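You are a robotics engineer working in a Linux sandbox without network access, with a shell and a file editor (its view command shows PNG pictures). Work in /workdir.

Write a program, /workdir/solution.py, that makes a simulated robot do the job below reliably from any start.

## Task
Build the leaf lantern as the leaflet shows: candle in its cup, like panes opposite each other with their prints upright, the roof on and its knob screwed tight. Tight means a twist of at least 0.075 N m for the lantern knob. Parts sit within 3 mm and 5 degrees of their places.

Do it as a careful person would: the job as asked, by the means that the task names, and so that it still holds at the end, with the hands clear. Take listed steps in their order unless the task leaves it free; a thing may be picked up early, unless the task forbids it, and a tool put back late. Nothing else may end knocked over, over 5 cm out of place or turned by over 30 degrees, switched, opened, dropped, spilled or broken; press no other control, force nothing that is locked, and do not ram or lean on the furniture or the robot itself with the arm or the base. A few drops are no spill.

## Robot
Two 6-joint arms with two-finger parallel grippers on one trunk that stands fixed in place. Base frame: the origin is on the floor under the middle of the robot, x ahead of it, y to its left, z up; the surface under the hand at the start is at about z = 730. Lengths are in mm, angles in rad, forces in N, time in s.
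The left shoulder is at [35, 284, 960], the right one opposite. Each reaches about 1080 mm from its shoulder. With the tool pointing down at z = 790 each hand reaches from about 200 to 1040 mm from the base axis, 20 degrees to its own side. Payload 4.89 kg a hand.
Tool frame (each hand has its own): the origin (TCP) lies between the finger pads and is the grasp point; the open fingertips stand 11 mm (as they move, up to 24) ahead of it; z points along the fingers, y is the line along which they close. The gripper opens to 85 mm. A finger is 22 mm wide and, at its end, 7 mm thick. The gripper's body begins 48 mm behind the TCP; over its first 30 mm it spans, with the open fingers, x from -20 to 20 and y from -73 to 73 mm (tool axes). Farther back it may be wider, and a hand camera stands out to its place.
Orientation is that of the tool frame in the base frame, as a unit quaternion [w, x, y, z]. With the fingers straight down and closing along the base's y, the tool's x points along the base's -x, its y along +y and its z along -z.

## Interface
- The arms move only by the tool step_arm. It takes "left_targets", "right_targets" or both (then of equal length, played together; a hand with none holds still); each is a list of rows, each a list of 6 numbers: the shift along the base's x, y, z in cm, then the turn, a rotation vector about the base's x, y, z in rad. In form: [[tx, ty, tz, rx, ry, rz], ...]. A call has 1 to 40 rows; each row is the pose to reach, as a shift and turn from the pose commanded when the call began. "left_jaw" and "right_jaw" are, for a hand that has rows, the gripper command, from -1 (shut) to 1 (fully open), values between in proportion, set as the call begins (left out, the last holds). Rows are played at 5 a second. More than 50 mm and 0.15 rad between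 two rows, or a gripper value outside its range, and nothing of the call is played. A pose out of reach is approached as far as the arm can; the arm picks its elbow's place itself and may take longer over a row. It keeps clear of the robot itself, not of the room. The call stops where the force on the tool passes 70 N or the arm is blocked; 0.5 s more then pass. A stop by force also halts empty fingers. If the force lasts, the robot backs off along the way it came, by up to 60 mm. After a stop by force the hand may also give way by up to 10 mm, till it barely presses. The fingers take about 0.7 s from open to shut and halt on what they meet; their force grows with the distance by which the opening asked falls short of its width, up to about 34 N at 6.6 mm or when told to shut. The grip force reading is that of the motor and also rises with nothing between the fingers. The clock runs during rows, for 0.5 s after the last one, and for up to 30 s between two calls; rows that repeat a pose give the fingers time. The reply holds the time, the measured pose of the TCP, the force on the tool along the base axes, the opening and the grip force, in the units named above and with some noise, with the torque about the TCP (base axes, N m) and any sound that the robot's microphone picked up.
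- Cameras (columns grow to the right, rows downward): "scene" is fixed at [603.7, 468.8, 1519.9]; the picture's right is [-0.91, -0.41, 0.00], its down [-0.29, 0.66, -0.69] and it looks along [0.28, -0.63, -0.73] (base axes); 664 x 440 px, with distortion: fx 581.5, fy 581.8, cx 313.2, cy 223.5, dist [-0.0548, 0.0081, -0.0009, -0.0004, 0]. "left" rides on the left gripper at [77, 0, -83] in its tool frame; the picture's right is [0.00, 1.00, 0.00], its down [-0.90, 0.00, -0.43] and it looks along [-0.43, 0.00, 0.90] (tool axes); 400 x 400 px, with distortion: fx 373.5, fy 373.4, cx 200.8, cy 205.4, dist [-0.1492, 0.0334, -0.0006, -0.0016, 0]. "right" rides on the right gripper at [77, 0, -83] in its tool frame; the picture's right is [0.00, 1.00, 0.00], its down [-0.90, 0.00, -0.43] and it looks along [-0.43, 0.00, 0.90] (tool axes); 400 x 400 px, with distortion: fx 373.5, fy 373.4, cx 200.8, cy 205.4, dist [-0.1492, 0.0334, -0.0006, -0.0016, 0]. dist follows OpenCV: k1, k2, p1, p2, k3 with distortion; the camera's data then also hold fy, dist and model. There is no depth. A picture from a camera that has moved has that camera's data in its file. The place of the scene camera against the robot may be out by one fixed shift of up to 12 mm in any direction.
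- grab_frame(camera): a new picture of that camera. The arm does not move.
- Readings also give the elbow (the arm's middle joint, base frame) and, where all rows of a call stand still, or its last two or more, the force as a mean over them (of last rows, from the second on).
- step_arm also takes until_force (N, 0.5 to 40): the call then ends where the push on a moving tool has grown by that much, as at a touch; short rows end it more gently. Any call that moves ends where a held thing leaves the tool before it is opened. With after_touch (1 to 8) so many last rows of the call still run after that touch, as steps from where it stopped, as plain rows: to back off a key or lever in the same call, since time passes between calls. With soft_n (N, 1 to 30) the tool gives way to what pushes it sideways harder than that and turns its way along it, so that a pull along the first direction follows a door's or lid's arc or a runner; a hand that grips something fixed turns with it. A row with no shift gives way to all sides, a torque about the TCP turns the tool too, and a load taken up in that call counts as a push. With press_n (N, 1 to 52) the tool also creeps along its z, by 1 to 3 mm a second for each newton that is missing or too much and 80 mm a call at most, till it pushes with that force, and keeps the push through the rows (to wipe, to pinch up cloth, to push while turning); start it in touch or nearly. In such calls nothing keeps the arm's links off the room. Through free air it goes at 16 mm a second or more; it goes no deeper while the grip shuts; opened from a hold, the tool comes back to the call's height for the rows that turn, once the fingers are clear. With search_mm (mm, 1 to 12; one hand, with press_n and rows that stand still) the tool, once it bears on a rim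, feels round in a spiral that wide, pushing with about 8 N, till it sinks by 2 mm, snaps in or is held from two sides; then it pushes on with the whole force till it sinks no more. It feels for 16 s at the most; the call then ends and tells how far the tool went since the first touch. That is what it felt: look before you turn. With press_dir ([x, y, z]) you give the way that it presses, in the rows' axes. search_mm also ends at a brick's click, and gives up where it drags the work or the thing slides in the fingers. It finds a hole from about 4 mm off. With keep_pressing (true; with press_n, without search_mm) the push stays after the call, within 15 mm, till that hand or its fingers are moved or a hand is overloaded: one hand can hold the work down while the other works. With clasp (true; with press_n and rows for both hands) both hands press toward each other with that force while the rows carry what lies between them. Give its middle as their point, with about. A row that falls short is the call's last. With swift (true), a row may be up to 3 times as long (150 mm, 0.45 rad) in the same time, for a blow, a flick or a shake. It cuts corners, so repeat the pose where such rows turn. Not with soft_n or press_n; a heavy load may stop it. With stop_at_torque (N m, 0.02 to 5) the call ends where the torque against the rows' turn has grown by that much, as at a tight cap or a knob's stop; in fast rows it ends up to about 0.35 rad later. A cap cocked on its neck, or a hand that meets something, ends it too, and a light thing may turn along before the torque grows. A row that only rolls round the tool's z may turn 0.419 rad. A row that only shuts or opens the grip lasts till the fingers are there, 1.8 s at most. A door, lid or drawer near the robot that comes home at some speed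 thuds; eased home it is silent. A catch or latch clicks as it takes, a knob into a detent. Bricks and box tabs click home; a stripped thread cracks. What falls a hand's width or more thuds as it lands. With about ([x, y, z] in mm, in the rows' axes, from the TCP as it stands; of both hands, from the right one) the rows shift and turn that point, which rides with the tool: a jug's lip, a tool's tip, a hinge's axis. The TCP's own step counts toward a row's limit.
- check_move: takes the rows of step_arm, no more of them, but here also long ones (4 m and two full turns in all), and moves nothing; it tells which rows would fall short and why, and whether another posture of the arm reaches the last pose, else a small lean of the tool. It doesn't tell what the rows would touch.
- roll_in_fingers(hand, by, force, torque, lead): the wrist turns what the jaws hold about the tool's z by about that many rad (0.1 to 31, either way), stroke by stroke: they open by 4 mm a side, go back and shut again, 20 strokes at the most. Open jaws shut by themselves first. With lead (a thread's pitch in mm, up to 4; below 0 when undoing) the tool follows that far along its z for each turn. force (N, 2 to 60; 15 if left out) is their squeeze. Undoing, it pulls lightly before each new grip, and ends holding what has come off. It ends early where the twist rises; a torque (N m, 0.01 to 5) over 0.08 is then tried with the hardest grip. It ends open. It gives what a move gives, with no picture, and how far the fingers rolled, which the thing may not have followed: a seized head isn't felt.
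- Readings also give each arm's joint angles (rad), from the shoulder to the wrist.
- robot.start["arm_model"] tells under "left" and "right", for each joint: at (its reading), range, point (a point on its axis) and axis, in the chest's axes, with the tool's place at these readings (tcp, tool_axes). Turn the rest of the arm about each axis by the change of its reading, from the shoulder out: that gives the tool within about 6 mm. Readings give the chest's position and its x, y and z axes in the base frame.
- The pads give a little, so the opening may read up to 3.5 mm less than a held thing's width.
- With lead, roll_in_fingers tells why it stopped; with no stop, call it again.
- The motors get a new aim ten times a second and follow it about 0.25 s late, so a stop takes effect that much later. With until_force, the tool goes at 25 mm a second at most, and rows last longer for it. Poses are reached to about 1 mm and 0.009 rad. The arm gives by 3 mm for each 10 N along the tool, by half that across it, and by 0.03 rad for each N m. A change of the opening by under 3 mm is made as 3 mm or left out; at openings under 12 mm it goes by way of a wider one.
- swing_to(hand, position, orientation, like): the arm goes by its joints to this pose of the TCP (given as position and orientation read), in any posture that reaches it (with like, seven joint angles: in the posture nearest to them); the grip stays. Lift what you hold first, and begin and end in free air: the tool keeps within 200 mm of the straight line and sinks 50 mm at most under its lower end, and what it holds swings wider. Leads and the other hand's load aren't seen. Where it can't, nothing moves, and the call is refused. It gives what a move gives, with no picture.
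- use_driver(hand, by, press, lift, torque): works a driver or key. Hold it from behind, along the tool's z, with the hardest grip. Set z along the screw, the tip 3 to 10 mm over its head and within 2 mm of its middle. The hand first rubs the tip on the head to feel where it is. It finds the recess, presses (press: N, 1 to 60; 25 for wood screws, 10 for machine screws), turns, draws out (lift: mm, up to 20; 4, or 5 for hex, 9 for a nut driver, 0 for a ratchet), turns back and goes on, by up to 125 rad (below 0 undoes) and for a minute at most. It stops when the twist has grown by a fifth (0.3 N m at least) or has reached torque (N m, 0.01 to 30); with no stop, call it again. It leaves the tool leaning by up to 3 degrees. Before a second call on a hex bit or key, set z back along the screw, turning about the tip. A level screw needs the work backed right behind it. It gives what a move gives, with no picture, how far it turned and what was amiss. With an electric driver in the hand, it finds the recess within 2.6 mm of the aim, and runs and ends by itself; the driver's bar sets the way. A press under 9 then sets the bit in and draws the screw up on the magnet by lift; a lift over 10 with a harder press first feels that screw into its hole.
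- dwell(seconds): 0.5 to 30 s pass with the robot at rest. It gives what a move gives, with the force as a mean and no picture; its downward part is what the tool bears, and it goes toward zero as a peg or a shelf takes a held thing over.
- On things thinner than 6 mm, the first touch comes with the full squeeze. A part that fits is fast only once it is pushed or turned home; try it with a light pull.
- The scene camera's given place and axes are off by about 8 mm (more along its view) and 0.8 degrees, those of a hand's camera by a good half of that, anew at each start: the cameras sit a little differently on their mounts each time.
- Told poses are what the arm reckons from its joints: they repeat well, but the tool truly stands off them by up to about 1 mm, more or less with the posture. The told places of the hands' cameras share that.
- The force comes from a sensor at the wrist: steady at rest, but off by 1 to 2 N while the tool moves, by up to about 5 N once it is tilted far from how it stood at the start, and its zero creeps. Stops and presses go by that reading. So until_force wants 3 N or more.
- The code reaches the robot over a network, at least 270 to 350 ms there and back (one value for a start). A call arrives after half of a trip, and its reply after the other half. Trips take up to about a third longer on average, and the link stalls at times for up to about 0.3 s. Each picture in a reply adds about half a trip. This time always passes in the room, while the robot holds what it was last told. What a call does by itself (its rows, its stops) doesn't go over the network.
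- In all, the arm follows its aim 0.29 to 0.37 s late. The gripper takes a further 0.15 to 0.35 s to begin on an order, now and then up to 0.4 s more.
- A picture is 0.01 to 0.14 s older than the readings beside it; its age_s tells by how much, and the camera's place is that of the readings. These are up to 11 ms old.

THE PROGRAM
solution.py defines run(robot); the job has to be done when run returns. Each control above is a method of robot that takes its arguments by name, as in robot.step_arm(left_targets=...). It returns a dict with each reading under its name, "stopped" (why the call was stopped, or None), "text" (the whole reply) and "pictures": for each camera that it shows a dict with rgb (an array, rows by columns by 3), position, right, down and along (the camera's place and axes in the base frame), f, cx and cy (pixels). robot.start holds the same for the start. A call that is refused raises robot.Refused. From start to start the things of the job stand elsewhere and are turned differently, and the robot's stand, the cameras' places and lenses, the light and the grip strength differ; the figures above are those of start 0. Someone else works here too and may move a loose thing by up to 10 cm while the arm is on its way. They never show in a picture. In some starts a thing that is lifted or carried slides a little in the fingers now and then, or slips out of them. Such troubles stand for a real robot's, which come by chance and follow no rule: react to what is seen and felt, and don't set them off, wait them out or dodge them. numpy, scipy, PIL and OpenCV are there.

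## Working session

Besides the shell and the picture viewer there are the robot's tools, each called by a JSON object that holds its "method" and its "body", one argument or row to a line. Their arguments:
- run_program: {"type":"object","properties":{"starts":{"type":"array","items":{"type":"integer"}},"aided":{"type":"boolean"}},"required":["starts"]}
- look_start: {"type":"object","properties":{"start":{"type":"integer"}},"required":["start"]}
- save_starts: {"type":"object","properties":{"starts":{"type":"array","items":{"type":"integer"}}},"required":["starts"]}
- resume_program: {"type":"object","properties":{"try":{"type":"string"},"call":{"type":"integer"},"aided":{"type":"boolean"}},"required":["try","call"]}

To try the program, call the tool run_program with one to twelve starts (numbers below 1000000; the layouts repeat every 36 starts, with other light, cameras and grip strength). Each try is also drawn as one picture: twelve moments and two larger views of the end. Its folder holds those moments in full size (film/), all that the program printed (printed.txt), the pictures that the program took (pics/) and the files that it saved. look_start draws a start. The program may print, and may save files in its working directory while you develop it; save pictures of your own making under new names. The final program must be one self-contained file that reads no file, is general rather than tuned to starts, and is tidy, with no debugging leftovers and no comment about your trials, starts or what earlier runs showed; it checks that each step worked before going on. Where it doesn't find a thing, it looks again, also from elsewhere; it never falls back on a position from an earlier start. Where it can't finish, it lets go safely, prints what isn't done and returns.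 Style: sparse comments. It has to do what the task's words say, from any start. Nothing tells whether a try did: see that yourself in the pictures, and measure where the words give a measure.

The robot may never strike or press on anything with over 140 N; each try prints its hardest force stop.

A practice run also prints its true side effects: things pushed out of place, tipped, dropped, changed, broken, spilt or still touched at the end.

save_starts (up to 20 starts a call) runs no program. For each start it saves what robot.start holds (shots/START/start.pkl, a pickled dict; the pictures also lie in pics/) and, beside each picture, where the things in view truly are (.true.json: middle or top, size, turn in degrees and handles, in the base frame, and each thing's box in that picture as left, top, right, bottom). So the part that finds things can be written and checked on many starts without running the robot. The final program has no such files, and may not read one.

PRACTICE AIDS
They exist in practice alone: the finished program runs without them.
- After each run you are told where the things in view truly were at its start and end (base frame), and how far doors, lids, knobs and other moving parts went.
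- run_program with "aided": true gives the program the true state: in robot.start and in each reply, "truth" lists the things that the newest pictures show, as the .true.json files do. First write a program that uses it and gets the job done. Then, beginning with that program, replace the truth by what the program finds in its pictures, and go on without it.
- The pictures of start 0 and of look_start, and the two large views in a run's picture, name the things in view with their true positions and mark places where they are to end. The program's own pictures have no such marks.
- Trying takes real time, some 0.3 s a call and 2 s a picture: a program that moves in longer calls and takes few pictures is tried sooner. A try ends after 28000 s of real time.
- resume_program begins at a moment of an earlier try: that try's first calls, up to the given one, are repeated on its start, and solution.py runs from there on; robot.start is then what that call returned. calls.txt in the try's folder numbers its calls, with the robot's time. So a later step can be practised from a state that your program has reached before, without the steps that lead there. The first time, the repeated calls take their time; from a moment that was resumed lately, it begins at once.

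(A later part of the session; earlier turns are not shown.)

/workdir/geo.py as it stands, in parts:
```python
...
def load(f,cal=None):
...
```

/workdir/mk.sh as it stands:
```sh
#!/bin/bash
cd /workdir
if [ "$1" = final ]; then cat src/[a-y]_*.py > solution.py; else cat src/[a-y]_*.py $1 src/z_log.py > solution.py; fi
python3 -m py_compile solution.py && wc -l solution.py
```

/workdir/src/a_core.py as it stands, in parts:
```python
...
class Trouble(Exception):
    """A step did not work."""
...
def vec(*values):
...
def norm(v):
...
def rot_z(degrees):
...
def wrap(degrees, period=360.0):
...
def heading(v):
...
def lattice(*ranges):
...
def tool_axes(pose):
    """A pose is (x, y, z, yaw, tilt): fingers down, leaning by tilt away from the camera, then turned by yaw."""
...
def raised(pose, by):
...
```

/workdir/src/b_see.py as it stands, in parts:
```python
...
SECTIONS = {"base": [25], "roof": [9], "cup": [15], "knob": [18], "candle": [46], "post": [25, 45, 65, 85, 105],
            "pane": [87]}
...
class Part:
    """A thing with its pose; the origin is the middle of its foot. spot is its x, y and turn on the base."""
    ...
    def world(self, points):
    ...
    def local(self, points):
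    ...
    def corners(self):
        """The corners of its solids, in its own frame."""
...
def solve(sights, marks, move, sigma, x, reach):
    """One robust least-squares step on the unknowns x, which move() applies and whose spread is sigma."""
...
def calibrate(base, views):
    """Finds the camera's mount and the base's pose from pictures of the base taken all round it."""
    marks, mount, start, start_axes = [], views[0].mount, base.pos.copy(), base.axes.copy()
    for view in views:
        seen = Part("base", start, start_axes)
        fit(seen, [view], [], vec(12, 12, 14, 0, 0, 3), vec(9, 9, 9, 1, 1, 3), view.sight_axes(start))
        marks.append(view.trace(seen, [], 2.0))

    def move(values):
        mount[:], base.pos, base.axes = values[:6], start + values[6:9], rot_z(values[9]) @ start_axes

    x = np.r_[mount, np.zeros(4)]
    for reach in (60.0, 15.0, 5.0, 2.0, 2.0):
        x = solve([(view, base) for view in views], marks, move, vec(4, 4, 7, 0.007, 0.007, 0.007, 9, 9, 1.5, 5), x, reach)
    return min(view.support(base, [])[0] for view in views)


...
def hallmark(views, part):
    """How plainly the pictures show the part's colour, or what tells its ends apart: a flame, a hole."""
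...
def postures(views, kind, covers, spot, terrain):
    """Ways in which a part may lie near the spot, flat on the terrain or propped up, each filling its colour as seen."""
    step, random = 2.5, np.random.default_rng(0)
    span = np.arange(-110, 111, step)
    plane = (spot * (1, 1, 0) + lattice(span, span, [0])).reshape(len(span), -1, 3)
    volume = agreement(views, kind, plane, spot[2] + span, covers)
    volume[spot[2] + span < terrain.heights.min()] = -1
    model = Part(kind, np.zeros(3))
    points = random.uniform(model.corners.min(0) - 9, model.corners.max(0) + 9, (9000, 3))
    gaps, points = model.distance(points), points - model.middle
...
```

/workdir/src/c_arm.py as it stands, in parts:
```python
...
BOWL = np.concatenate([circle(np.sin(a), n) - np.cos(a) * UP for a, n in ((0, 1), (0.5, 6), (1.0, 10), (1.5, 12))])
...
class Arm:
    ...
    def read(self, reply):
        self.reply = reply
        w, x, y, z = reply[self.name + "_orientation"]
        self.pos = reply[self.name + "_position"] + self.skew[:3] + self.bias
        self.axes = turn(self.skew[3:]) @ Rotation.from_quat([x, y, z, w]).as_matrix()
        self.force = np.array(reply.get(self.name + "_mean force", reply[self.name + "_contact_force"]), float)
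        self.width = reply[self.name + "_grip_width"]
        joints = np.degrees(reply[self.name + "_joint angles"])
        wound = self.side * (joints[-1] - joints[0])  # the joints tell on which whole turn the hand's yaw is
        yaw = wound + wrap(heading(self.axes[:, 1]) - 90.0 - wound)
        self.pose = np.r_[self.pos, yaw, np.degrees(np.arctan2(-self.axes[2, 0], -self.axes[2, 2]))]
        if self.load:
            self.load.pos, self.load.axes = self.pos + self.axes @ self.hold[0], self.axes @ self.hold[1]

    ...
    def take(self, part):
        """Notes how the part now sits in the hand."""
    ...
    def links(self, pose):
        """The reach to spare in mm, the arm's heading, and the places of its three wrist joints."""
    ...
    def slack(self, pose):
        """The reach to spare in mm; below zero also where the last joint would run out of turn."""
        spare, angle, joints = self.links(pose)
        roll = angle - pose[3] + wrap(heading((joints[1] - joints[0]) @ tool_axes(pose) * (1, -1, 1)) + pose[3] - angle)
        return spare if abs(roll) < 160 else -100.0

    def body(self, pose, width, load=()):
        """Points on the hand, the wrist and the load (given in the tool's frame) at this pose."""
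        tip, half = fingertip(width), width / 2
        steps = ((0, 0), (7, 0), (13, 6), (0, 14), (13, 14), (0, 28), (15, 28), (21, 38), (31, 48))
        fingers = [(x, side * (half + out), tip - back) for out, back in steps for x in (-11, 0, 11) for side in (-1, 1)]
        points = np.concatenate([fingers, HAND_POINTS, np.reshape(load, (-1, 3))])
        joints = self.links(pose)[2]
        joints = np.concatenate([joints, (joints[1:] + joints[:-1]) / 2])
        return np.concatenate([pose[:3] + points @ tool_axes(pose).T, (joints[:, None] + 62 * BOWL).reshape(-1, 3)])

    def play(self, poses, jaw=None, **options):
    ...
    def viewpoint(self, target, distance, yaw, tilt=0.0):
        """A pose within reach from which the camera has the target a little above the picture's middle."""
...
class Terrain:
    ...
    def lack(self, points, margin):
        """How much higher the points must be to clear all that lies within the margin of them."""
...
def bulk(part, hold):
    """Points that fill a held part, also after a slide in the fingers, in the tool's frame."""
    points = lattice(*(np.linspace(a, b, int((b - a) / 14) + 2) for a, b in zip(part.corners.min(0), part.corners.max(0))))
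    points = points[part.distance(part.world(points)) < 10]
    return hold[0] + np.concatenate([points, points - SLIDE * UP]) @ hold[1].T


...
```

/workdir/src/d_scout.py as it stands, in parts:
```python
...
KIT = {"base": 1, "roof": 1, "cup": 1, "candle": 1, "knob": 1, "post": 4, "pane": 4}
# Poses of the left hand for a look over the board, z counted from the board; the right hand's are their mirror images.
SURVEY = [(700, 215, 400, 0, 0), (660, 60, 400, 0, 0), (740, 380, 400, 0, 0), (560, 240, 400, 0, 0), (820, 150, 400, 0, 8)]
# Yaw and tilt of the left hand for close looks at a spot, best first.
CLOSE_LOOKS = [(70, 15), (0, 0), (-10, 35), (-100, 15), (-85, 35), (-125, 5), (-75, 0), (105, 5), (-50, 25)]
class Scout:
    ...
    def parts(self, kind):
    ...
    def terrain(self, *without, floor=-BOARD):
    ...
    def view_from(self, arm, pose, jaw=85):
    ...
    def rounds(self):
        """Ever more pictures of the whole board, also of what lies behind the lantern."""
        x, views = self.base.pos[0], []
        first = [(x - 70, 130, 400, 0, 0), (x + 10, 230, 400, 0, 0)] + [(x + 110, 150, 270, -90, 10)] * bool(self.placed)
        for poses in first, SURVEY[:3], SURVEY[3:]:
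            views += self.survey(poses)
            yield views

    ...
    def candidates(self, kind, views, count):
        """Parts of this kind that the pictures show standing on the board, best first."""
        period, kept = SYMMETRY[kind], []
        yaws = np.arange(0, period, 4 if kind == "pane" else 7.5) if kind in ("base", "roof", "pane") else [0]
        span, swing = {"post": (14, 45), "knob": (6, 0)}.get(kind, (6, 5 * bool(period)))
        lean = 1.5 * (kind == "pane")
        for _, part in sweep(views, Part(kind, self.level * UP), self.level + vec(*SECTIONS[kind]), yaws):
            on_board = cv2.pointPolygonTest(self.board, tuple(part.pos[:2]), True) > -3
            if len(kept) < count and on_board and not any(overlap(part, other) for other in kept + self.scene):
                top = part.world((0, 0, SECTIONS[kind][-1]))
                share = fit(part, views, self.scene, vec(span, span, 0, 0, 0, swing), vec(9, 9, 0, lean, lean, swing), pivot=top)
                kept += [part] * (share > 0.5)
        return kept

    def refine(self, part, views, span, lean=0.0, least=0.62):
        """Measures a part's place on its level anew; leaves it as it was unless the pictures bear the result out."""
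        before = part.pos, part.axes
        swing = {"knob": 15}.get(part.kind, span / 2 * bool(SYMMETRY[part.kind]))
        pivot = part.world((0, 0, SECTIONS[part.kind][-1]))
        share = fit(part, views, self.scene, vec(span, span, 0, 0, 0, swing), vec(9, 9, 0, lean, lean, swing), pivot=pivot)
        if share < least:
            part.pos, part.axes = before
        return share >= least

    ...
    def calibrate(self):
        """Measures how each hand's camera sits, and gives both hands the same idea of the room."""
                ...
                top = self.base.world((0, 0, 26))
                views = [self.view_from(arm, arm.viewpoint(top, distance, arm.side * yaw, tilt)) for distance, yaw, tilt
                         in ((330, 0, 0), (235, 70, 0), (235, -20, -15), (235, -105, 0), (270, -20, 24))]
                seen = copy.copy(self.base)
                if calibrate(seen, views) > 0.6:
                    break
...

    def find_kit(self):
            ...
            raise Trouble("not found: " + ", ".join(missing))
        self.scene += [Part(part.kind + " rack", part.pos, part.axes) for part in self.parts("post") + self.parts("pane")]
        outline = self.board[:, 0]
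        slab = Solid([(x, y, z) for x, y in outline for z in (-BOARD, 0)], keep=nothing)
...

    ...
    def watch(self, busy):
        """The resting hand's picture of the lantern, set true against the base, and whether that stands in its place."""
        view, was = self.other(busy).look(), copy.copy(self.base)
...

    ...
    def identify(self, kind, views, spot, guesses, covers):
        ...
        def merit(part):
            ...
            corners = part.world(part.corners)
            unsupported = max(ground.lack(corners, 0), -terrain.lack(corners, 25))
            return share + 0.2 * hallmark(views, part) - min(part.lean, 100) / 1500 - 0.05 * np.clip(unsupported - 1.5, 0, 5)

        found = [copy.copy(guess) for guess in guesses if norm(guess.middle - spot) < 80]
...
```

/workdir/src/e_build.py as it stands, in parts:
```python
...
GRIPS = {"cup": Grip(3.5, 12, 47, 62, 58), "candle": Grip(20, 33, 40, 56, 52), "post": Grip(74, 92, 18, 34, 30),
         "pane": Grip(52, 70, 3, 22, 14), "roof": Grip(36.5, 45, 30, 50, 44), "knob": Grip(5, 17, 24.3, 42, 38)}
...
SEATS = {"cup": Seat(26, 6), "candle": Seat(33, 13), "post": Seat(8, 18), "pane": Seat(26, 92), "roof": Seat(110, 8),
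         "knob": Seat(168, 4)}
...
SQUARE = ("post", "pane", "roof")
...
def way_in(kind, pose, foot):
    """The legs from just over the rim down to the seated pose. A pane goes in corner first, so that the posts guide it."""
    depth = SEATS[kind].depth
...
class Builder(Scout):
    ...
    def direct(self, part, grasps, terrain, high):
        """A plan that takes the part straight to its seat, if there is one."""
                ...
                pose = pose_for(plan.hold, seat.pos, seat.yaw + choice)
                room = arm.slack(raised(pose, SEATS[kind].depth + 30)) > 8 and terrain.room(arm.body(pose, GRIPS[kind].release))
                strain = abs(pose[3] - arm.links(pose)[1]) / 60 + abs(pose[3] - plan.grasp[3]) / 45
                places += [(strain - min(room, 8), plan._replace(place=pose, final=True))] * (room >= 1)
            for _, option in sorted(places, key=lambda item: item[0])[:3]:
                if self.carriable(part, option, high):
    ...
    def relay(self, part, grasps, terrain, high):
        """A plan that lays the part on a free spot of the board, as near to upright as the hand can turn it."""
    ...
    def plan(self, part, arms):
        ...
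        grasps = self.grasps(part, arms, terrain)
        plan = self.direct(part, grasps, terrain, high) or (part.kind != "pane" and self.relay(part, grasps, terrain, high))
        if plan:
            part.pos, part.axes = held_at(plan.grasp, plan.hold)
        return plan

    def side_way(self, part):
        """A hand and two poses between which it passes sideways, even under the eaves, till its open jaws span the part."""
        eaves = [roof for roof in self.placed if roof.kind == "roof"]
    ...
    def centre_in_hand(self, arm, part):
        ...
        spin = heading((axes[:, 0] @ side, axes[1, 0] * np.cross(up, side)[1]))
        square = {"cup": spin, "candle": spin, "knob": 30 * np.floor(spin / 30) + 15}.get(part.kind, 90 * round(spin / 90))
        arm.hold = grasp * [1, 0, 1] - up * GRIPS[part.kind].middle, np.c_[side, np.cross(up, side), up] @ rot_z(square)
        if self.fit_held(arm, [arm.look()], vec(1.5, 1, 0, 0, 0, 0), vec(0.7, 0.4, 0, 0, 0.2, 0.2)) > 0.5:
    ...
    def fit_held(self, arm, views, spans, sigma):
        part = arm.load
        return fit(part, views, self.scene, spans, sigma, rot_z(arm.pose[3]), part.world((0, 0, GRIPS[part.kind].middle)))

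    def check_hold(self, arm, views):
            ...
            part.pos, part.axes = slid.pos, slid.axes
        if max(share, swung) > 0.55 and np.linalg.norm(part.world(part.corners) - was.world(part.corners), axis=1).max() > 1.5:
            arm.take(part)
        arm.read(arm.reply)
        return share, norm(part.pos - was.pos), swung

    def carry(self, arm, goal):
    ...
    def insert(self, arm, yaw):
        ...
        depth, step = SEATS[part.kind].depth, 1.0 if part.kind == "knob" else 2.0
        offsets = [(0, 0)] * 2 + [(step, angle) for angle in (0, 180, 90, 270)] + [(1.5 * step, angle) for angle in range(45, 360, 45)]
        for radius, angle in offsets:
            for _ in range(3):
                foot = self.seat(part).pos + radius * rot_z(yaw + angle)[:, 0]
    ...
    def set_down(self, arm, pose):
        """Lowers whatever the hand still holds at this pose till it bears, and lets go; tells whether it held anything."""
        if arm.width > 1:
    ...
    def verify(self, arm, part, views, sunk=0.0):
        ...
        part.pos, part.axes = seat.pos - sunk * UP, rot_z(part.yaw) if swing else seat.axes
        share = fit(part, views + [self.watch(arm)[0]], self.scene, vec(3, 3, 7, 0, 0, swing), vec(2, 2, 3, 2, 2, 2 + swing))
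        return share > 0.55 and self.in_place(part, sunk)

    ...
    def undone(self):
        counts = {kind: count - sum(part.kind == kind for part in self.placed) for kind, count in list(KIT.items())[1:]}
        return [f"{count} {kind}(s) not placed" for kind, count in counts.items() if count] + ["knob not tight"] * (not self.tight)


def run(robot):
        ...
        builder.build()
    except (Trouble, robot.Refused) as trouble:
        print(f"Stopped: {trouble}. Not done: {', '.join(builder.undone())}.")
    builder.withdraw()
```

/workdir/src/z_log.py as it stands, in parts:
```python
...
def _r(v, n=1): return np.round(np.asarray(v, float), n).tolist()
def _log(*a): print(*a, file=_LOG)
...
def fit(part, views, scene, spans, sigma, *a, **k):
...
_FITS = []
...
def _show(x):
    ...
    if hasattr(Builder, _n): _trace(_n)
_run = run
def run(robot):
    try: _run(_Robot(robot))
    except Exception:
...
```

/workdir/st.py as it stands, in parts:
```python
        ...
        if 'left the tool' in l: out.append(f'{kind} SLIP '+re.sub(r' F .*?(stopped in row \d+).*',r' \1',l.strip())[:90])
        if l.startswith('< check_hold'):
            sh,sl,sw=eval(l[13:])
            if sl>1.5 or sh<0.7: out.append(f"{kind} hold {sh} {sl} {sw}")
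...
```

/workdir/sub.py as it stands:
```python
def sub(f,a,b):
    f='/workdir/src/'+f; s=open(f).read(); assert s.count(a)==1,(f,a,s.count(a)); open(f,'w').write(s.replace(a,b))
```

```bash
cd /workdir && for r in 027_start44 028_start51 028_start56 029_start49 031_start4; do echo == $r; grep -B7 "left the tool" runs/$r/log.txt | grep -E "^  #.* [lr] n|fit|TRUE" | cut -c1-260; done; echo; echo normal; grep -h -A0 "left_jaw': -1.0" runs/028_start5[2-4]/log.txt | grep "w [0-4]\.[0-9] " | cut -c1-130
```

```text
== 027_start44
  #157 t346 l n4 {'left_jaw': -1.0} [787.3, 208.9, 817.1] F [-0.4, -0.0, 0.9] T [0.02, 0.04, 0.02] w 2.8 
    fit pane v [158] share 1.00 pos [786.92, 210.01, 739.77] moved [-0.09, 0.19, -0.0] rot [0.05, -0.0, 0.09] yaw 90.0 lean [-0.2, 0.1]
  #159 t349 l n22  [781.6, 185.5, 878.7] F [-0.2, 0.6, 0.2] T [-0.09, 0.0, -0.01] w 0.0 stopped in row 9 (left hand): the held thing left the tool; the commanded pose is now the measured one
== 028_start51
  #176 t380 l n4 {'left_jaw': -1.0} [792.5, 159.8, 817.2] F [-0.7, 0.7, 0.1] T [-0.08, 0.05, -0.01] w 2.8 
    fit pane v [177] share 0.93 pos [792.12, 160.1, 740.61] moved [-0.06, -0.46, 0.0] rot [0.15, 0.0, 0.12] yaw 90.2 lean [-0.2, -0.1]
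  #178 t383 l n27  [790.2, 146.9, 877.4] F [-0.3, 0.1, 0.3] T [-0.01, -0.01, -0.01] w 0.0 stopped in row 8 (left hand): the held thing left the tool; the commanded pose is now the measured one
== 028_start56
  #162 t357 l n4 {'left_jaw': -1.0} [952.4, 260.6, 818.4] F [-0.6, -0.2, 0.6] T [0.03, -0.08, 0.02] w 2.7 
    fit pane v [163] share 1.00 pos [952.78, 260.1, 741.29] moved [0.19, 0.05, -0.0] rot [0.03, 0.0, -0.01] yaw 90.0 lean [0.2, 0.2]
  #164 t360 l n23  [940.6, 241.6, 878.1] F [-0.1, -0.3, 0.1] T [0.03, -0.03, 0.02] w 0.0 stopped in row 9 (left hand): the held thing left the tool; the commanded pose is now the measured one
== 029_start49
  #193 t430 l n4 {'left_jaw': -1.0} [896.3, 210.9, 816.1] F [0.9, -1.0, 0.9] T [0.17, 0.11, 0.02] w 2.7 
    fit pane v [194] share 1.00 pos [897.81, 210.44, 740.77] moved [0.14, -0.16, -0.0] rot [-0.09, 0.0, -0.04] yaw 89.8 lean [-0.2, 0.0]
  #195 t434 l n26  [888.1, 200.0, 876.2] F [-0.2, -0.4, -1.0] T [0.08, -0.03, 0.01] w 0.0 stopped in row 9 (left hand): the held thing left the tool; the commanded pose is now the measured one
== 031_start4
    TRUE fern pane off [-0.3, 0.8, -0.3] tilt 0 mine 0.1 yaw -0.1
    fit pane v [147] share 1.00 pos [900.91, 159.7, 741.48] moved [-0.38, -0.01, 0.0] rot [0.11, 0.0, 0.04] yaw 90.2 lean [-0.1, -0.2]
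  #148 t332 l n22  [891.6, 145.2, 875.4] F [0.3, 1.0, 0.0] T [-0.12, 0.06, 0.02] w 0.0 stopped in row 7 (left hand): the held thing left the tool; the commanded pose is now the measured one
    TRUE fern pane off [-0.4, -0.1, -0.5] tilt 0 mine 0.3 yaw -0.3
    fit pane v [179] share 0.99 pos [901.49, 161.34, 741.66] moved [-0.4, -0.13, -0.0] rot [0.01, 0.0, 0.11] yaw 90.4 lean [0.2, 0.1]
  #180 t415 l n22  [896.8, 151.7, 876.5] F [-0.2, 0.0, 1.0] T [-0.02, 0.0, -0.03] w 0.0 stopped in row 7 (left hand): the held thing left the tool; the commanded pose is now the measured one

normal
  #162 t341 l n4 {'left_jaw': -1.0} [952.2, 260.7, 818.4] F [0.1, 0.2, 0.0] T [-0.02, -0.06, -0.01] w 2.9 
  #180 t381 l n4 {'left_jaw': -1.0} [787.3, 260.7, 817.5] F [-0.1, -0.0, -0.3] T [-0.01, -0.05, -0.02] w 2.9 
  #198 t422 l n4 {'left_jaw': -1.0} [843.1, 260.8, 817.9] F [-0.9, 0.3, 0.4] T [-0.06, 0.09, -0.06] w 2.9 
  #216 t462 l n4 {'left_jaw': -1.0} [897.4, 260.3, 817.5] F [-0.2, -0.0, -0.2] T [0.01, -0.02, -0.02] w 2.9 
  #139 t309 l n4 {'left_jaw': -1.0} [901.5, 212.0, 819.2] F [-0.2, -0.0, -1.0] T [-0.01, -0.19, 0.02] w 2.8 
  #157 t352 l n4 {'left_jaw': -1.0} [736.4, 210.7, 819.7] F [-0.1, 0.0, -1.0] T [-0.02, -0.12, -0.01] w 2.8 
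  #175 t394 l n4 {'left_jaw': -1.0} [792.1, 211.0, 820.0] F [-0.8, 0.4, -0.6] T [-0.03, -0.03, 0.0] w 2.8 
  #193 t437 l n4 {'left_jaw': -1.0} [846.9, 210.8, 820.0] F [-0.2, -0.1, -1.0] T [0.02, 0.0, 0.01] w 2.8 
  #138 t309 l n4 {'left_jaw': -1.0} [952.5, 260.3, 818.4] F [0.4, -0.6, -0.5] T [0.08, -0.04, 0.0] w 2.8 
  #156 t350 l n4 {'left_jaw': -1.0} [787.3, 260.1, 817.8] F [0.7, -0.0, -0.9] T [-0.01, -0.04, -0.03] w 2.8 
  #174 t391 l n4 {'left_jaw': -1.0} [842.8, 259.9, 818.3] F [0.4, -0.3, -0.8] T [0.07, 0.06, 0.0] w 2.8 
  #192 t433 l n4 {'left_jaw': -1.0} [897.7, 260.6, 817.7] F [-0.6, -0.1, -0.7] T [0.03, 0.12, -0.06] w 2.8 
```

```bash
cd /workdir && cat > src/dev_base.py <<'EOF'

# ---- dev: the believed place of the base is spoilt, to practise finding it again
_assemble = Builder.assemble
_count = [0]
def _assemble2(s, part):
    _count[0] += 1
    if _count[0] in (1, 4):
        was = copy.copy(s.base)
        s.base.pos, s.base.axes = was.pos + ((-40, -30, 0) if _count[0] == 1 else (-25, 35, 0)), rot_z(was.yaw + 8)
        for r in s.placed: r.pos, r.axes = s.base.world(was.local(r.pos)), s.base.axes @ was.axes.T @ r.axes
        _log('DROP base', _r(s.base.pos))
    if _count[0] == 7: raise Trouble('enough')
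    _assemble(s, part)
Builder.assemble = _assemble2
EOF
./mk.sh src/dev_base.py
```

```text
1472 solution.py
```

{"method": "run_program", "body": {
  "starts": [7,13],
  "aided": true
}}

```text
start 7: the program ran to its end; ended at 307 s after 142 calls; force stops 0; side effects: none; picture: runs/032_start7/film.png
truly, at the start (base frame, mm): lantern cup middle [877.0, 103.0, 751.0], turned -90.0 degrees; battery candle middle [877.0, 25.0, 772.0], turned -90.0 degrees; grooved post middle [752.0, -110.0, 796.0], turned -90.0 degrees; grooved post middle [752.0, -170.0, 796.0], turned -90.0 degrees; grooved post middle [812.0, -110.0, 796.0], turned -90.0 degrees; grooved post middle [812.0, -170.0, 796.0], turned -90.0 degrees; fern pane middle [738.0, 210.0, 785.0], turned -90.0 degrees; fern pane middle [902.0, 210.0, 785.0], turned -90.0 degrees; berry pane middle [790.0, 210.0, 785.0], turned -90.0 degrees; berry pane middle [846.0, 210.0, 785.0], turned -90.0 degrees; lantern roof middle [852.0, -290.0, 772.0], turned -90.0 degrees; lantern knob middle [877.0, -43.0, 755.0], turned -90.0 degrees; slate lantern base middle [742.0, 25.0, 757.0], turned -90.0 degrees; lantern board middle [812.0, 25.0, 744.0], turned -90.0 degrees
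truly, at the end (base frame, mm): lantern cup middle [742.0, 25.0, 777.0], turned -82.0 degrees; battery candle middle [742.0, 25.0, 805.0], turned -88.0 degrees; grooved post middle [790.0, -23.0, 804.0], turned -90.0 degrees; grooved post middle [790.0, 73.0, 804.0], turned -90.0 degrees; grooved post middle [694.0, -23.0, 804.0], turned -90.0 degrees; grooved post middle [694.0, 73.0, 804.0], turned -90.0 degrees; fern pane middle [739.0, 210.0, 785.0], turned -90.0 degrees; fern pane middle [902.0, 210.0, 785.0], turned -90.0 degrees; berry pane middle [790.0, 210.0, 785.0], turned -90.0 degrees; berry pane middle [846.0, 210.0, 785.0], turned -90.0 degrees; lantern roof middle [852.0, -290.0, 772.0], turned -90.0 degrees; lantern knob middle [877.0, -43.0, 755.0], turned -90.0 degrees
Stopped: enough. Not done: 1 roof(s) not placed, 1 knob(s) not placed, 4 pane(s) not placed, knob not tight.

start 13: the program ran to its end; ended at 320 s after 141 calls; force stops 0; side effects: none; picture: runs/032_start13/film.png
truly, at the start (base frame, mm): lantern cup middle [927.0, 103.0, 751.0], turned -90.0 degrees; battery candle middle [927.0, 25.0, 772.0], turned -90.0 degrees; grooved post middle [802.0, -110.0, 796.0], turned -90.0 degrees; grooved post middle [802.0, -170.0, 796.0], turned -90.0 degrees; grooved post middle [862.0, -110.0, 796.0], turned -90.0 degrees; grooved post middle [862.0, -170.0, 796.0], turned -90.0 degrees; fern pane middle [788.0, 210.0, 785.0], turned -90.0 degrees; fern pane middle [952.0, 210.0, 785.0], turned -90.0 degrees; berry pane middle [840.0, 210.0, 785.0], turned -90.0 degrees; berry pane middle [896.0, 210.0, 785.0], turned -90.0 degrees; lantern roof middle [902.0, -290.0, 772.0], turned -90.0 degrees;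 lantern knob middle [927.0, -43.0, 755.0], turned -90.0 degrees
truly, at the end (base frame, mm): lantern cup middle [793.0, 25.0, 777.0], turned -82.0 degrees; battery candle middle [792.0, 25.0, 805.0], turned -91.0 degrees; grooved post middle [840.0, 73.0, 804.0], turned -90.0 degrees; grooved post middle [840.0, -23.0, 804.0], turned -90.0 degrees; grooved post middle [744.0, -23.0, 804.0], turned -90.0 degrees; grooved post middle [744.0, 73.0, 804.0], turned -90.0 degrees; fern pane middle [789.0, 210.0, 785.0], turned -90.0 degrees; fern pane middle [952.0, 210.0, 785.0], turned -90.0 degrees; berry pane middle [840.0, 210.0, 785.0], turned -90.0 degrees; berry pane middle [896.0, 210.0, 785.0], turned -90.0 degrees; lantern roof middle [902.0, -290.0, 772.0], turned -90.0 degrees; lantern knob middle [927.0, -43.0, 755.0], turned -90.0 degrees
Stopped: enough. Not done: 1 roof(s) not placed, 1 knob(s) not placed, 4 pane(s) not placed, knob not tight.
```

```bash
cd /workdir && awk 'length>120{print FILENAME":"FNR": "length}' src/[a-e]_*.py; python3 -m pyflakes --version; python3 - <<'EOF'
import re,ast,glob,collections,json
src=''.join(open(f).read() for f in sorted(glob.glob('/workdir/src/[a-e]_*.py')))
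t=ast.parse(src)
words=collections.Counter(re.findall(r'\w+',src))
for n in ast.walk(t):
    if isinstance(n,(ast.FunctionDef,ast.ClassDef)) and words[n.name]<2: print('unused def',n.name)
    if isinstance(n,ast.Name) and isinstance(n.ctx,ast.Store) and words[n.id]<2: print('unused name',n.id)
    if isinstance(n,ast.Attribute) and isinstance(n.ctx,ast.Store) and words[n.attr]<2: print('unused attr',n.attr)
    if isinstance(n,ast.FunctionDef):
        loads={m.id for m in ast.walk(n) if isinstance(m,ast.Name) and isinstance(m.ctx,ast.Load)}
        for m in ast.walk(n):
            if isinstance(m,ast.Name) and isinstance(m.ctx,ast.Store) and m.id not in loads and m.id!='_': print(n.name,'unused local',m.id)
        for a in n.args.args:
            if a.arg not in loads and a.arg!='self': print(n.name,'unused arg',a.arg)
print(len(re.findall(r'\.force\b',src)))
tl=collections.Counter()
for f in glob.glob('/workdir/shots/*/pics/*.true.json')+glob.glob('/workdir/shots/*/*.true.json'):
    d=json.load(open(f))
    d=d if isinstance(d,list) else d.get('things',d)
    for x in d:
        if 'pane' in x['name']: tl[x.get('tilt')]+=1
print(tl)
EOF
```

```text
src/b_see.py:368: 123
src/b_see.py:440: 121
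src/c_arm.py:87: 121
src/c_arm.py:196: 123
src/d_scout.py:7: 123
src/d_scout.py:68: 121
src/d_scout.py:95: 129
src/d_scout.py:104: 123
src/d_scout.py:154: 122
src/d_scout.py:174: 121
src/d_scout.py:211: 125
src/e_build.py:35: 123
src/e_build.py:95: 128
src/e_build.py:124: 124
src/e_build.py:130: 124
src/e_build.py:209: 123
src/e_build.py:217: 122
src/e_build.py:228: 127
src/e_build.py:252: 135
src/e_build.py:279: 123
src/e_build.py:294: 125
src/e_build.py:369: 131
nothing unused arg x
nothing unused arg y
nothing unused arg z
1
Counter({2: 324, 0: 108})
python3.13: No module named pyflakes
```

```bash
cd /workdir && cp -r src old/src_0500 && python3 - <<'EOF'
from sub import sub
sub('b_see.py', '''    x = np.r_[mount, np.zeros(4)]
    for reach in (60.0, 15.0, 5.0, 2.0, 2.0):
        x = solve([(view, base) for view in views], marks, move, vec(4, 4, 7, 0.007, 0.007, 0.007, 9, 9, 1.5, 5), x, reach)
''', '''    x, sigma = np.r_[mount, np.zeros(4)], vec(4, 4, 7, 0.007, 0.007, 0.007, 9, 9, 1.5, 5)
    for reach in (60.0, 15.0, 5.0, 2.0, 2.0):
        x = solve([(view, base) for view in views], marks, move, sigma, x, reach)
''')
sub('b_see.py', '''"""Ways in which a part may lie near the spot, flat on the terrain or propped up, each filling its colour as seen."""''',
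 '''"""Ways in which a part may lie near the spot, flat or propped up, each filling its colour as seen."""''')
sub('c_arm.py', '''        self.force = np.array(reply.get(self.name + "_mean force", reply[self.name + "_contact_force"]), float)
''', '')
sub('c_arm.py', '''        return np.concatenate([pose[:3] + points @ tool_axes(pose).T, (joints[:, None] + 62 * BOWL).reshape(-1, 3)])
''', '''        return np.concatenate([pose[:3] + points @ tool_axes(pose).T, (joints[:, None] + 62 * BOWL).reshape(-1, 3)])
''')
sub('c_arm.py', '''        roll = angle - pose[3] + wrap(heading((joints[1] - joints[0]) @ tool_axes(pose) * (1, -1, 1)) + pose[3] - angle)
''', '''        link = heading((joints[1] - joints[0]) @ tool_axes(pose) * (1, -1, 1))
        roll = angle - pose[3] + wrap(link + pose[3] - angle)
''')
sub('c_arm.py', '''    points = lattice(*(np.linspace(a, b, int((b - a) / 14) + 2) for a, b in zip(part.corners.min(0), part.corners.max(0))))
''', '''    bounds = zip(part.corners.min(0), part.corners.max(0))
    points = lattice(*(np.linspace(low, high, int((high - low) / 14) + 2) for low, high in bounds))
''')
sub('d_scout.py', '''# Poses of the left hand for a look over the board, z counted from the board; the right hand's are their mirror images.
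SURVEY = [(700, 215, 400, 0, 0), (660, 60, 400, 0, 0), (740, 380, 400, 0, 0), (560, 240, 400, 0, 0), (820, 150, 400, 0, 8)]
''', '''# Poses of the left hand for a look over the board, z counted from the board; the right hand mirrors them.
SURVEY = [(700, 215, 400, 0, 0), (660, 60, 400, 0, 0), (740, 380, 400, 0, 0), (560, 240, 400, 0, 0),
          (820, 150, 400, 0, 8)]
# Distance, yaw and tilt of the left hand for the pictures of the base that measure its camera.
CALIBRATION = [(330, 0, 0), (235, 70, 0), (235, -20, -15), (235, -105, 0), (270, -20, 24)]
''')
sub('d_scout.py', '''        first = [(x - 70, 130, 400, 0, 0), (x + 10, 230, 400, 0, 0)] + [(x + 110, 150, 270, -90, 10)] * bool(self.placed)
''', '''        first = [(x - 70, 130, 400, 0, 0), (x + 10, 230, 400, 0, 0)]
        if self.placed:
            first.append((x + 110, 150, 270, -90, 10))
''')
sub('d_scout.py', '''        lean = 1.5 * (kind == "pane")
        for _, part''', '''        lean = 1.5 * (kind == "pane")
        spans, sigma = vec(span, span, 0, 0, 0, swing), vec(9, 9, 0, lean, lean, swing)
        for _, part''')
sub('d_scout.py', '''                top = part.world((0, 0, SECTIONS[kind][-1]))
                share = fit(part, views, self.scene, vec(span, span, 0, 0, 0, swing), vec(9, 9, 0, lean, lean, swing), pivot=top)
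                kept += [part] * (share > 0.5)
''', '''                if fit(part, views, self.scene, spans, sigma, pivot=part.world((0, 0, SECTIONS[kind][-1]))) > 0.5:
                    kept.append(part)
''')
sub('d_scout.py', '''        pivot = part.world((0, 0, SECTIONS[part.kind][-1]))
        share = fit(part, views, self.scene, vec(span, span, 0, 0, 0, swing), vec(9, 9, 0, lean, lean, swing), pivot=pivot)
''', '''        spans, sigma = vec(span, span, 0, 0, 0, swing), vec(9, 9, 0, lean, lean, swing)
        share = fit(part, views, self.scene, spans, sigma, pivot=part.world((0, 0, SECTIONS[part.kind][-1])))
''')
sub('d_scout.py', '''                views = [self.view_from(arm, arm.viewpoint(top, distance, arm.side * yaw, tilt)) for distance, yaw, tilt
                         in ((330, 0, 0), (235, 70, 0), (235, -20, -15), (235, -105, 0), (270, -20, 24))]
''', '''                views = [self.view_from(arm, arm.viewpoint(top, distance, arm.side * yaw, tilt))
                         for distance, yaw, tilt in CALIBRATION]
''')
sub('d_scout.py', '''        self.scene += [Part(part.kind + " rack", part.pos, part.axes) for part in self.parts("post") + self.parts("pane")]
''', '''        racked = self.parts("post") + self.parts("pane")
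        self.scene += [Part(part.kind + " rack", part.pos, part.axes) for part in racked]
''')
sub('d_scout.py', '''"""The resting hand's picture of the lantern, set true against the base, and whether that stands in its place."""''',
 '''"""The resting hand's picture of the lantern, set true against the base, and whether that has kept its place."""''')
sub('d_scout.py', '''            unsupported = max(ground.lack(corners, 0), -terrain.lack(corners, 25))
            return share + 0.2 * hallmark(views, part) - min(part.lean, 100) / 1500 - 0.05 * np.clip(unsupported - 1.5, 0, 5)
''', '''            unsupported = np.clip(max(ground.lack(corners, 0), -terrain.lack(corners, 25)) - 1.5, 0, 5)
            return share + 0.2 * hallmark(views, part) - min(part.lean, 100) / 1500 - 0.05 * unsupported
''')
sub('e_build.py', '''"""The legs from just over the rim down to the seated pose. A pane goes in corner first, so that the posts guide it."""''',
 '''"""The legs from just over the rim down to the seated pose. A pane goes in corner first, guided by the posts."""''')
sub('e_build.py', '''                room = arm.slack(raised(pose, SEATS[kind].depth + 30)) > 8 and terrain.room(arm.body(pose, GRIPS[kind].release))
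                strain = abs(pose[3] - arm.links(pose)[1]) / 60 + abs(pose[3] - plan.grasp[3]) / 45
                places += [(strain - min(room, 8), plan._replace(place=pose, final=True))] * (room >= 1)
''', '''                reached = arm.slack(raised(pose, SEATS[kind].depth + 30)) > 8
                room = reached and terrain.room(arm.body(pose, GRIPS[kind].release))
                if room >= 1:
                    strain = abs(pose[3] - arm.links(pose)[1]) / 60 + abs(pose[3] - plan.grasp[3]) / 45
                    places.append((strain - min(room, 8), plan._replace(place=pose, final=True)))
''')
sub('e_build.py', '''        plan = self.direct(part, grasps, terrain, high) or (part.kind != "pane" and self.relay(part, grasps, terrain, high))
        if plan:
''', '''        plan = self.direct(part, grasps, terrain, high)
        if not plan and part.kind != "pane":
            plan = self.relay(part, grasps, terrain, high)
        if plan:
''')
sub('e_build.py', '''"""A hand and two poses between which it passes sideways, even under the eaves, till its open jaws span the part."""''',
 '''"""A hand and two poses between which it passes sideways, even under the eaves, till its jaws span the part."""''')
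sub('e_build.py', '''        square = {"cup": spin, "candle": spin, "knob": 30 * np.floor(spin / 30) + 15}.get(part.kind, 90 * round(spin / 90))
        arm.hold''', '''        if part.kind in SQUARE:
            spin = 90 * round(spin / 90)
        elif part.kind == "knob":
            spin = 30 * np.floor(spin / 30) + 15
        arm.hold''')
sub('e_build.py', '''np.c_[side, np.cross(up, side), up] @ rot_z(square)''', '''np.c_[side, np.cross(up, side), up] @ rot_z(spin)''')
sub('e_build.py', '''        part = arm.load
        return fit(part, views, self.scene, spans, sigma, rot_z(arm.pose[3]), part.world((0, 0, GRIPS[part.kind].middle)))
''', '''        pivot = arm.load.world((0, 0, GRIPS[arm.load.kind].middle))
        return fit(arm.load, views, self.scene, spans, sigma, rot_z(arm.pose[3]), pivot)
''')
sub('e_build.py', '''        if max(share, swung) > 0.55 and np.linalg.norm(part.world(part.corners) - was.world(part.corners), axis=1).max() > 1.5:
            arm.take(part)
        arm.read(arm.reply)
        return share, norm(part.pos - was.pos), swung
''', '''        shift = np.linalg.norm(part.world(part.corners) - was.world(part.corners), axis=1).max()
        if max(share, swung) > 0.55 and shift > 1.5:
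            arm.take(part)
        arm.read(arm.reply)
''')
sub('e_build.py', '''        offsets = [(0, 0)] * 2 + [(step, angle) for angle in (0, 180, 90, 270)] + [(1.5 * step, angle) for angle in range(45, 360, 45)]
''', '''        offsets = [(0, 0)] * 2 + [(step, angle) for angle in (0, 180, 90, 270)]
        offsets += [(1.5 * step, angle) for angle in range(45, 360, 45)]
''')
sub('e_build.py', '''"""Lowers whatever the hand still holds at this pose till it bears, and lets go; tells whether it held anything."""''',
 '''"""Lowers what the hand still holds at this pose till it bears, and lets go; tells whether it held anything."""''')
sub('e_build.py', '''        share = fit(part, views + [self.watch(arm)[0]], self.scene, vec(3, 3, 7, 0, 0, swing), vec(2, 2, 3, 2, 2, 2 + swing))
''', '''        views = views + [self.watch(arm)[0]]
        share = fit(part, views, self.scene, vec(3, 3, 7, 0, 0, swing), vec(2, 2, 3, 2, 2, 2 + swing))
''')
sub('e_build.py', '''        counts = {kind: count - sum(part.kind == kind for part in self.placed) for kind, count in list(KIT.items())[1:]}
        return [f"{count} {kind}(s) not placed" for kind, count in counts.items() if count] + ["knob not tight"] * (not self.tight)
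''', '''        left = collections.Counter(KIT) - collections.Counter(["base"] + [part.kind for part in self.placed])
        return [f"{count} {kind}(s) not placed" for kind, count in left.items()] + ["knob not tight"] * (not self.tight)
''')
sub('e_build.py', '''    except (Trouble, robot.Refused) as trouble:
''', '''    except Exception as trouble:  # whatever went wrong, the hands still have to let go and come clear
''')
sub('z_log.py', '''_run = run
def run(robot):
''', '''_check = Builder.check_hold
def _check2(s, arm, views):
    was = arm.load.pos.copy(); _check(s, arm, views); _log('< checked', _show([_FITS[-2]['share'], norm(arm.load.pos - was), _FITS[-1]['share']]))
Builder.check_hold = _check2
_build = Builder.build
def _build2(s):
    try: _build(s)
    except Exception: _log(_tb.format_exc().replace('Traceback', 'Traceback' if 'Trouble:' not in _tb.format_exc() else 'Ended')); raise
Builder.build = _build2
_run = run
def run(robot):
''')
EOF
sed -i "s/l.startswith('< check_hold')/l.startswith('< checked')/; s/eval(l\[13:\])/eval(l[10:])/" st.py
awk 'length>120{print FILENAME":"FNR": "length}' src/[a-e]_*.py; ./mk.sh; python3 /tmp/p1.py | head -14
```

```text
src/c_arm.py:87: 121
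1483 solution.py
742 25
  cup left [877. 103. 766. -60.   0.] -60 slack 49 room 12 0.55
  candle left [876.  25. 784. -15.   8.] -15 slack 52 room 12 0.59
  post0 right [ 752. -110.  839.    0.    0.] 0 slack 159 room 12 0.2
  post1 right [ 752. -170.  839.    0.    0.] 0 slack 182 room 12 0.19
  post2 right [ 812. -110.  839.    0.    0.] 0 slack 104 room 12 0.19
  post3 right [ 812. -170.  839.    0.    0.] 0 slack 125 room 12 0.19
  pane0 left [738. 210. 817. -90.   0.] -90 slack 212 room 12 0.17
  pane3 left [902. 210. 817. -90.   0.] -90 slack 53 room 12 0.15
  pane1 left [790. 210. 817. -90.   0.] 0 slack 162 room 12 0.16
  pane2 left [846. 210. 817. -90.   0.] 0 slack 108 room 12 0.13
  roof right [ 852. -290.  801.    0.    0.] 0 slack 121 room 12 0.19
  knob right [877. -43. 770. 135.   0.] 135 slack 26 room 12 0.35
792 75
```

```bash
cd /workdir && sed -n 87p src/c_arm.py && python3 - <<'EOF'
from sub import sub
sub('c_arm.py', '''        fingers = [(x, side * (half + out), tip - back) for out, back in steps for x in (-11, 0, 11) for side in (-1, 1)]
''', '''        fingers = [(x, side * (half + out), tip - back)
                   for out, back in steps for x in (-11, 0, 11) for side in (-1, 1)]
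''')
EOF
awk 'length>120{print FILENAME":"FNR": "length}' src/[a-e]_*.py; ./mk.sh
```

```text
        fingers = [(x, side * (half + out), tip - back) for out, back in steps for x in (-11, 0, 11) for side in (-1, 1)]
1484 solution.py
```

{"method": "run_program", "body": {
  "starts": [58]
}}

```text
start 58: the program ran to its end; ended at 757 s after 260 calls; force stops 0; side effects: none; picture: runs/033_start58/film.png
truly, at the start (base frame, mm): lantern cup middle [927.0, 153.0, 751.0], turned -90.0 degrees; battery candle middle [927.0, 75.0, 772.0], turned -90.0 degrees; grooved post middle [802.0, -60.0, 796.0], turned -90.0 degrees; grooved post middle [802.0, -120.0, 796.0], turned -90.0 degrees; grooved post middle [862.0, -60.0, 796.0], turned -90.0 degrees; grooved post middle [862.0, -120.0, 796.0], turned -90.0 degrees; fern pane middle [788.0, 260.0, 785.0], turned -90.0 degrees; fern pane middle [952.0, 260.0, 785.0], turned -90.0 degrees; berry pane middle [840.0, 260.0, 785.0], turned -90.0 degrees; berry pane middle [896.0, 260.0, 785.0], turned -90.0 degrees; lantern roof middle [902.0, -240.0, 772.0], turned -90.0 degrees; lantern knob middle [927.0, 7.0, 755.0], turned -90.0 degrees; slate lantern base middle [792.0, 75.0, 757.0], turned -90.0 degrees; bud posy middle [802.0, 758.0, 806.0], turned -90.0 degrees
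truly, at the end (base frame, mm): grooved post middle [840.0, 27.0, 804.0], turned 180.0 degrees; grooved post middle [744.0, 27.0, 804.0], turned -90.0 degrees; grooved post middle [744.0, 123.0, 804.0], turned -90.0 degrees; fern pane middle [744.0, 76.0, 811.0], turned -90.0 degrees; berry pane middle [792.0, 27.0, 811.0], turned 0.0 degrees; lantern roof middle [792.0, 75.0, 882.0], turned -89.0 degrees; lantern knob middle [792.0, 75.0, 917.0], turned -86.0 degrees
```

```bash
cd /workdir && ./st.py 033; grep "^< pick" runs/033_start58/log.txt | sed -E 's/\[\[.*\]\]\], //' ; python3 - <<'EOF'
import glob,re,collections
c=collections.Counter()
for f in sorted(glob.glob('/workdir/runs/0[23]*/log.txt')):
    k=None
    for l in open(f):
        if l.startswith('> assemble'): k=re.search(r"'(\w+)@",l).group(1)
        if l.startswith('< pick [') and k in('post','roof','pane'):
            try: p=eval(l[7:])
            except Exception: continue
            if len(p)==6 and p[5]: c[k,round(p[1][3]/90)*90,round(p[4][3]/90)*90]+=1
print(sorted(c.items()))
EOF
```

```text
033_start58 steps 12 ['#260', 't756'] 
     7:pane hold 0.84 4.34 0.86
     7:pane hold 0.84 6.61 0.83
     7:pane tries2
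< pick ['left', [927.28, 154.41, 766.75, -60.0, 4.0], 4.0, [792.56, 76.38, 792.75, -60.2, 4.0], True]
< pick ['left', [925.64, 75.9, 785.37, -15.0, 12.0], 12.0, [790.77, 76.18, 818.37, -15.2, 12.0], True]
< pick ['right', [800.51, -119.23, 841.4, -0.13, 16.0], 15.75, [839.53, 123.6, 849.41, -0.2, 15.75], True]
< pick ['right', [803.13, -59.44, 839.29, 0.05, 0.0], -0.3, [841.05, 26.68, 847.29, -90.2, -0.3], True]
< pick ['right', [862.89, -119.62, 839.29, 0.1, 0.0], -0.08, [745.13, 123.93, 847.29, -0.2, -0.08], True]
< pick ['right', [861.92, -59.35, 840.0, 0.13, 4.0], 4.06, [744.08, 27.54, 848.0, -0.2, 4.06], True]
< pick ['left', [952.94, 260.91, 817.94, -89.97, 4.0], 4.02, [841.02, 75.89, 843.94, -90.2, 4.02], True]
< pick ['left', [787.51, 260.46, 817.29, -89.9, 0.0], -0.04, [745.02, 75.68, 843.23, -90.2, -0.04], True]
< pick ['left', [843.06, 260.8, 817.34, -90.07, 0.0], 0.11, [792.71, 27.57, 843.23, -0.21, 0.11], True]
< pick ['left', [897.9, 260.66, 817.27, -90.1, 0.0], 0.13, [793.02, 123.57, 843.23, -0.2, 0.13], True]
< pick ['right', [903.17, -239.37, 801.12, -0.25, 0.0], -0.0, [793.02, 75.57, 911.12, -0.2, -0.0], True]
< pick ['right', [925.16, -1.6, 771.97, 75.15, 36.0], 36.0, [790.43, 66.04, 939.97, 74.8, 36.0], True]
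[(('pane', -90, -90), 98), (('pane', -90, 0), 96), (('pane', 0, 0), 2), (('post', 0, -90), 4), (('post', 0, 0), 222), (('post', 0, 90), 2), (('post', 0, 180), 1), (('post', 90, 180), 1), (('roof', 0, 0), 54)]
```

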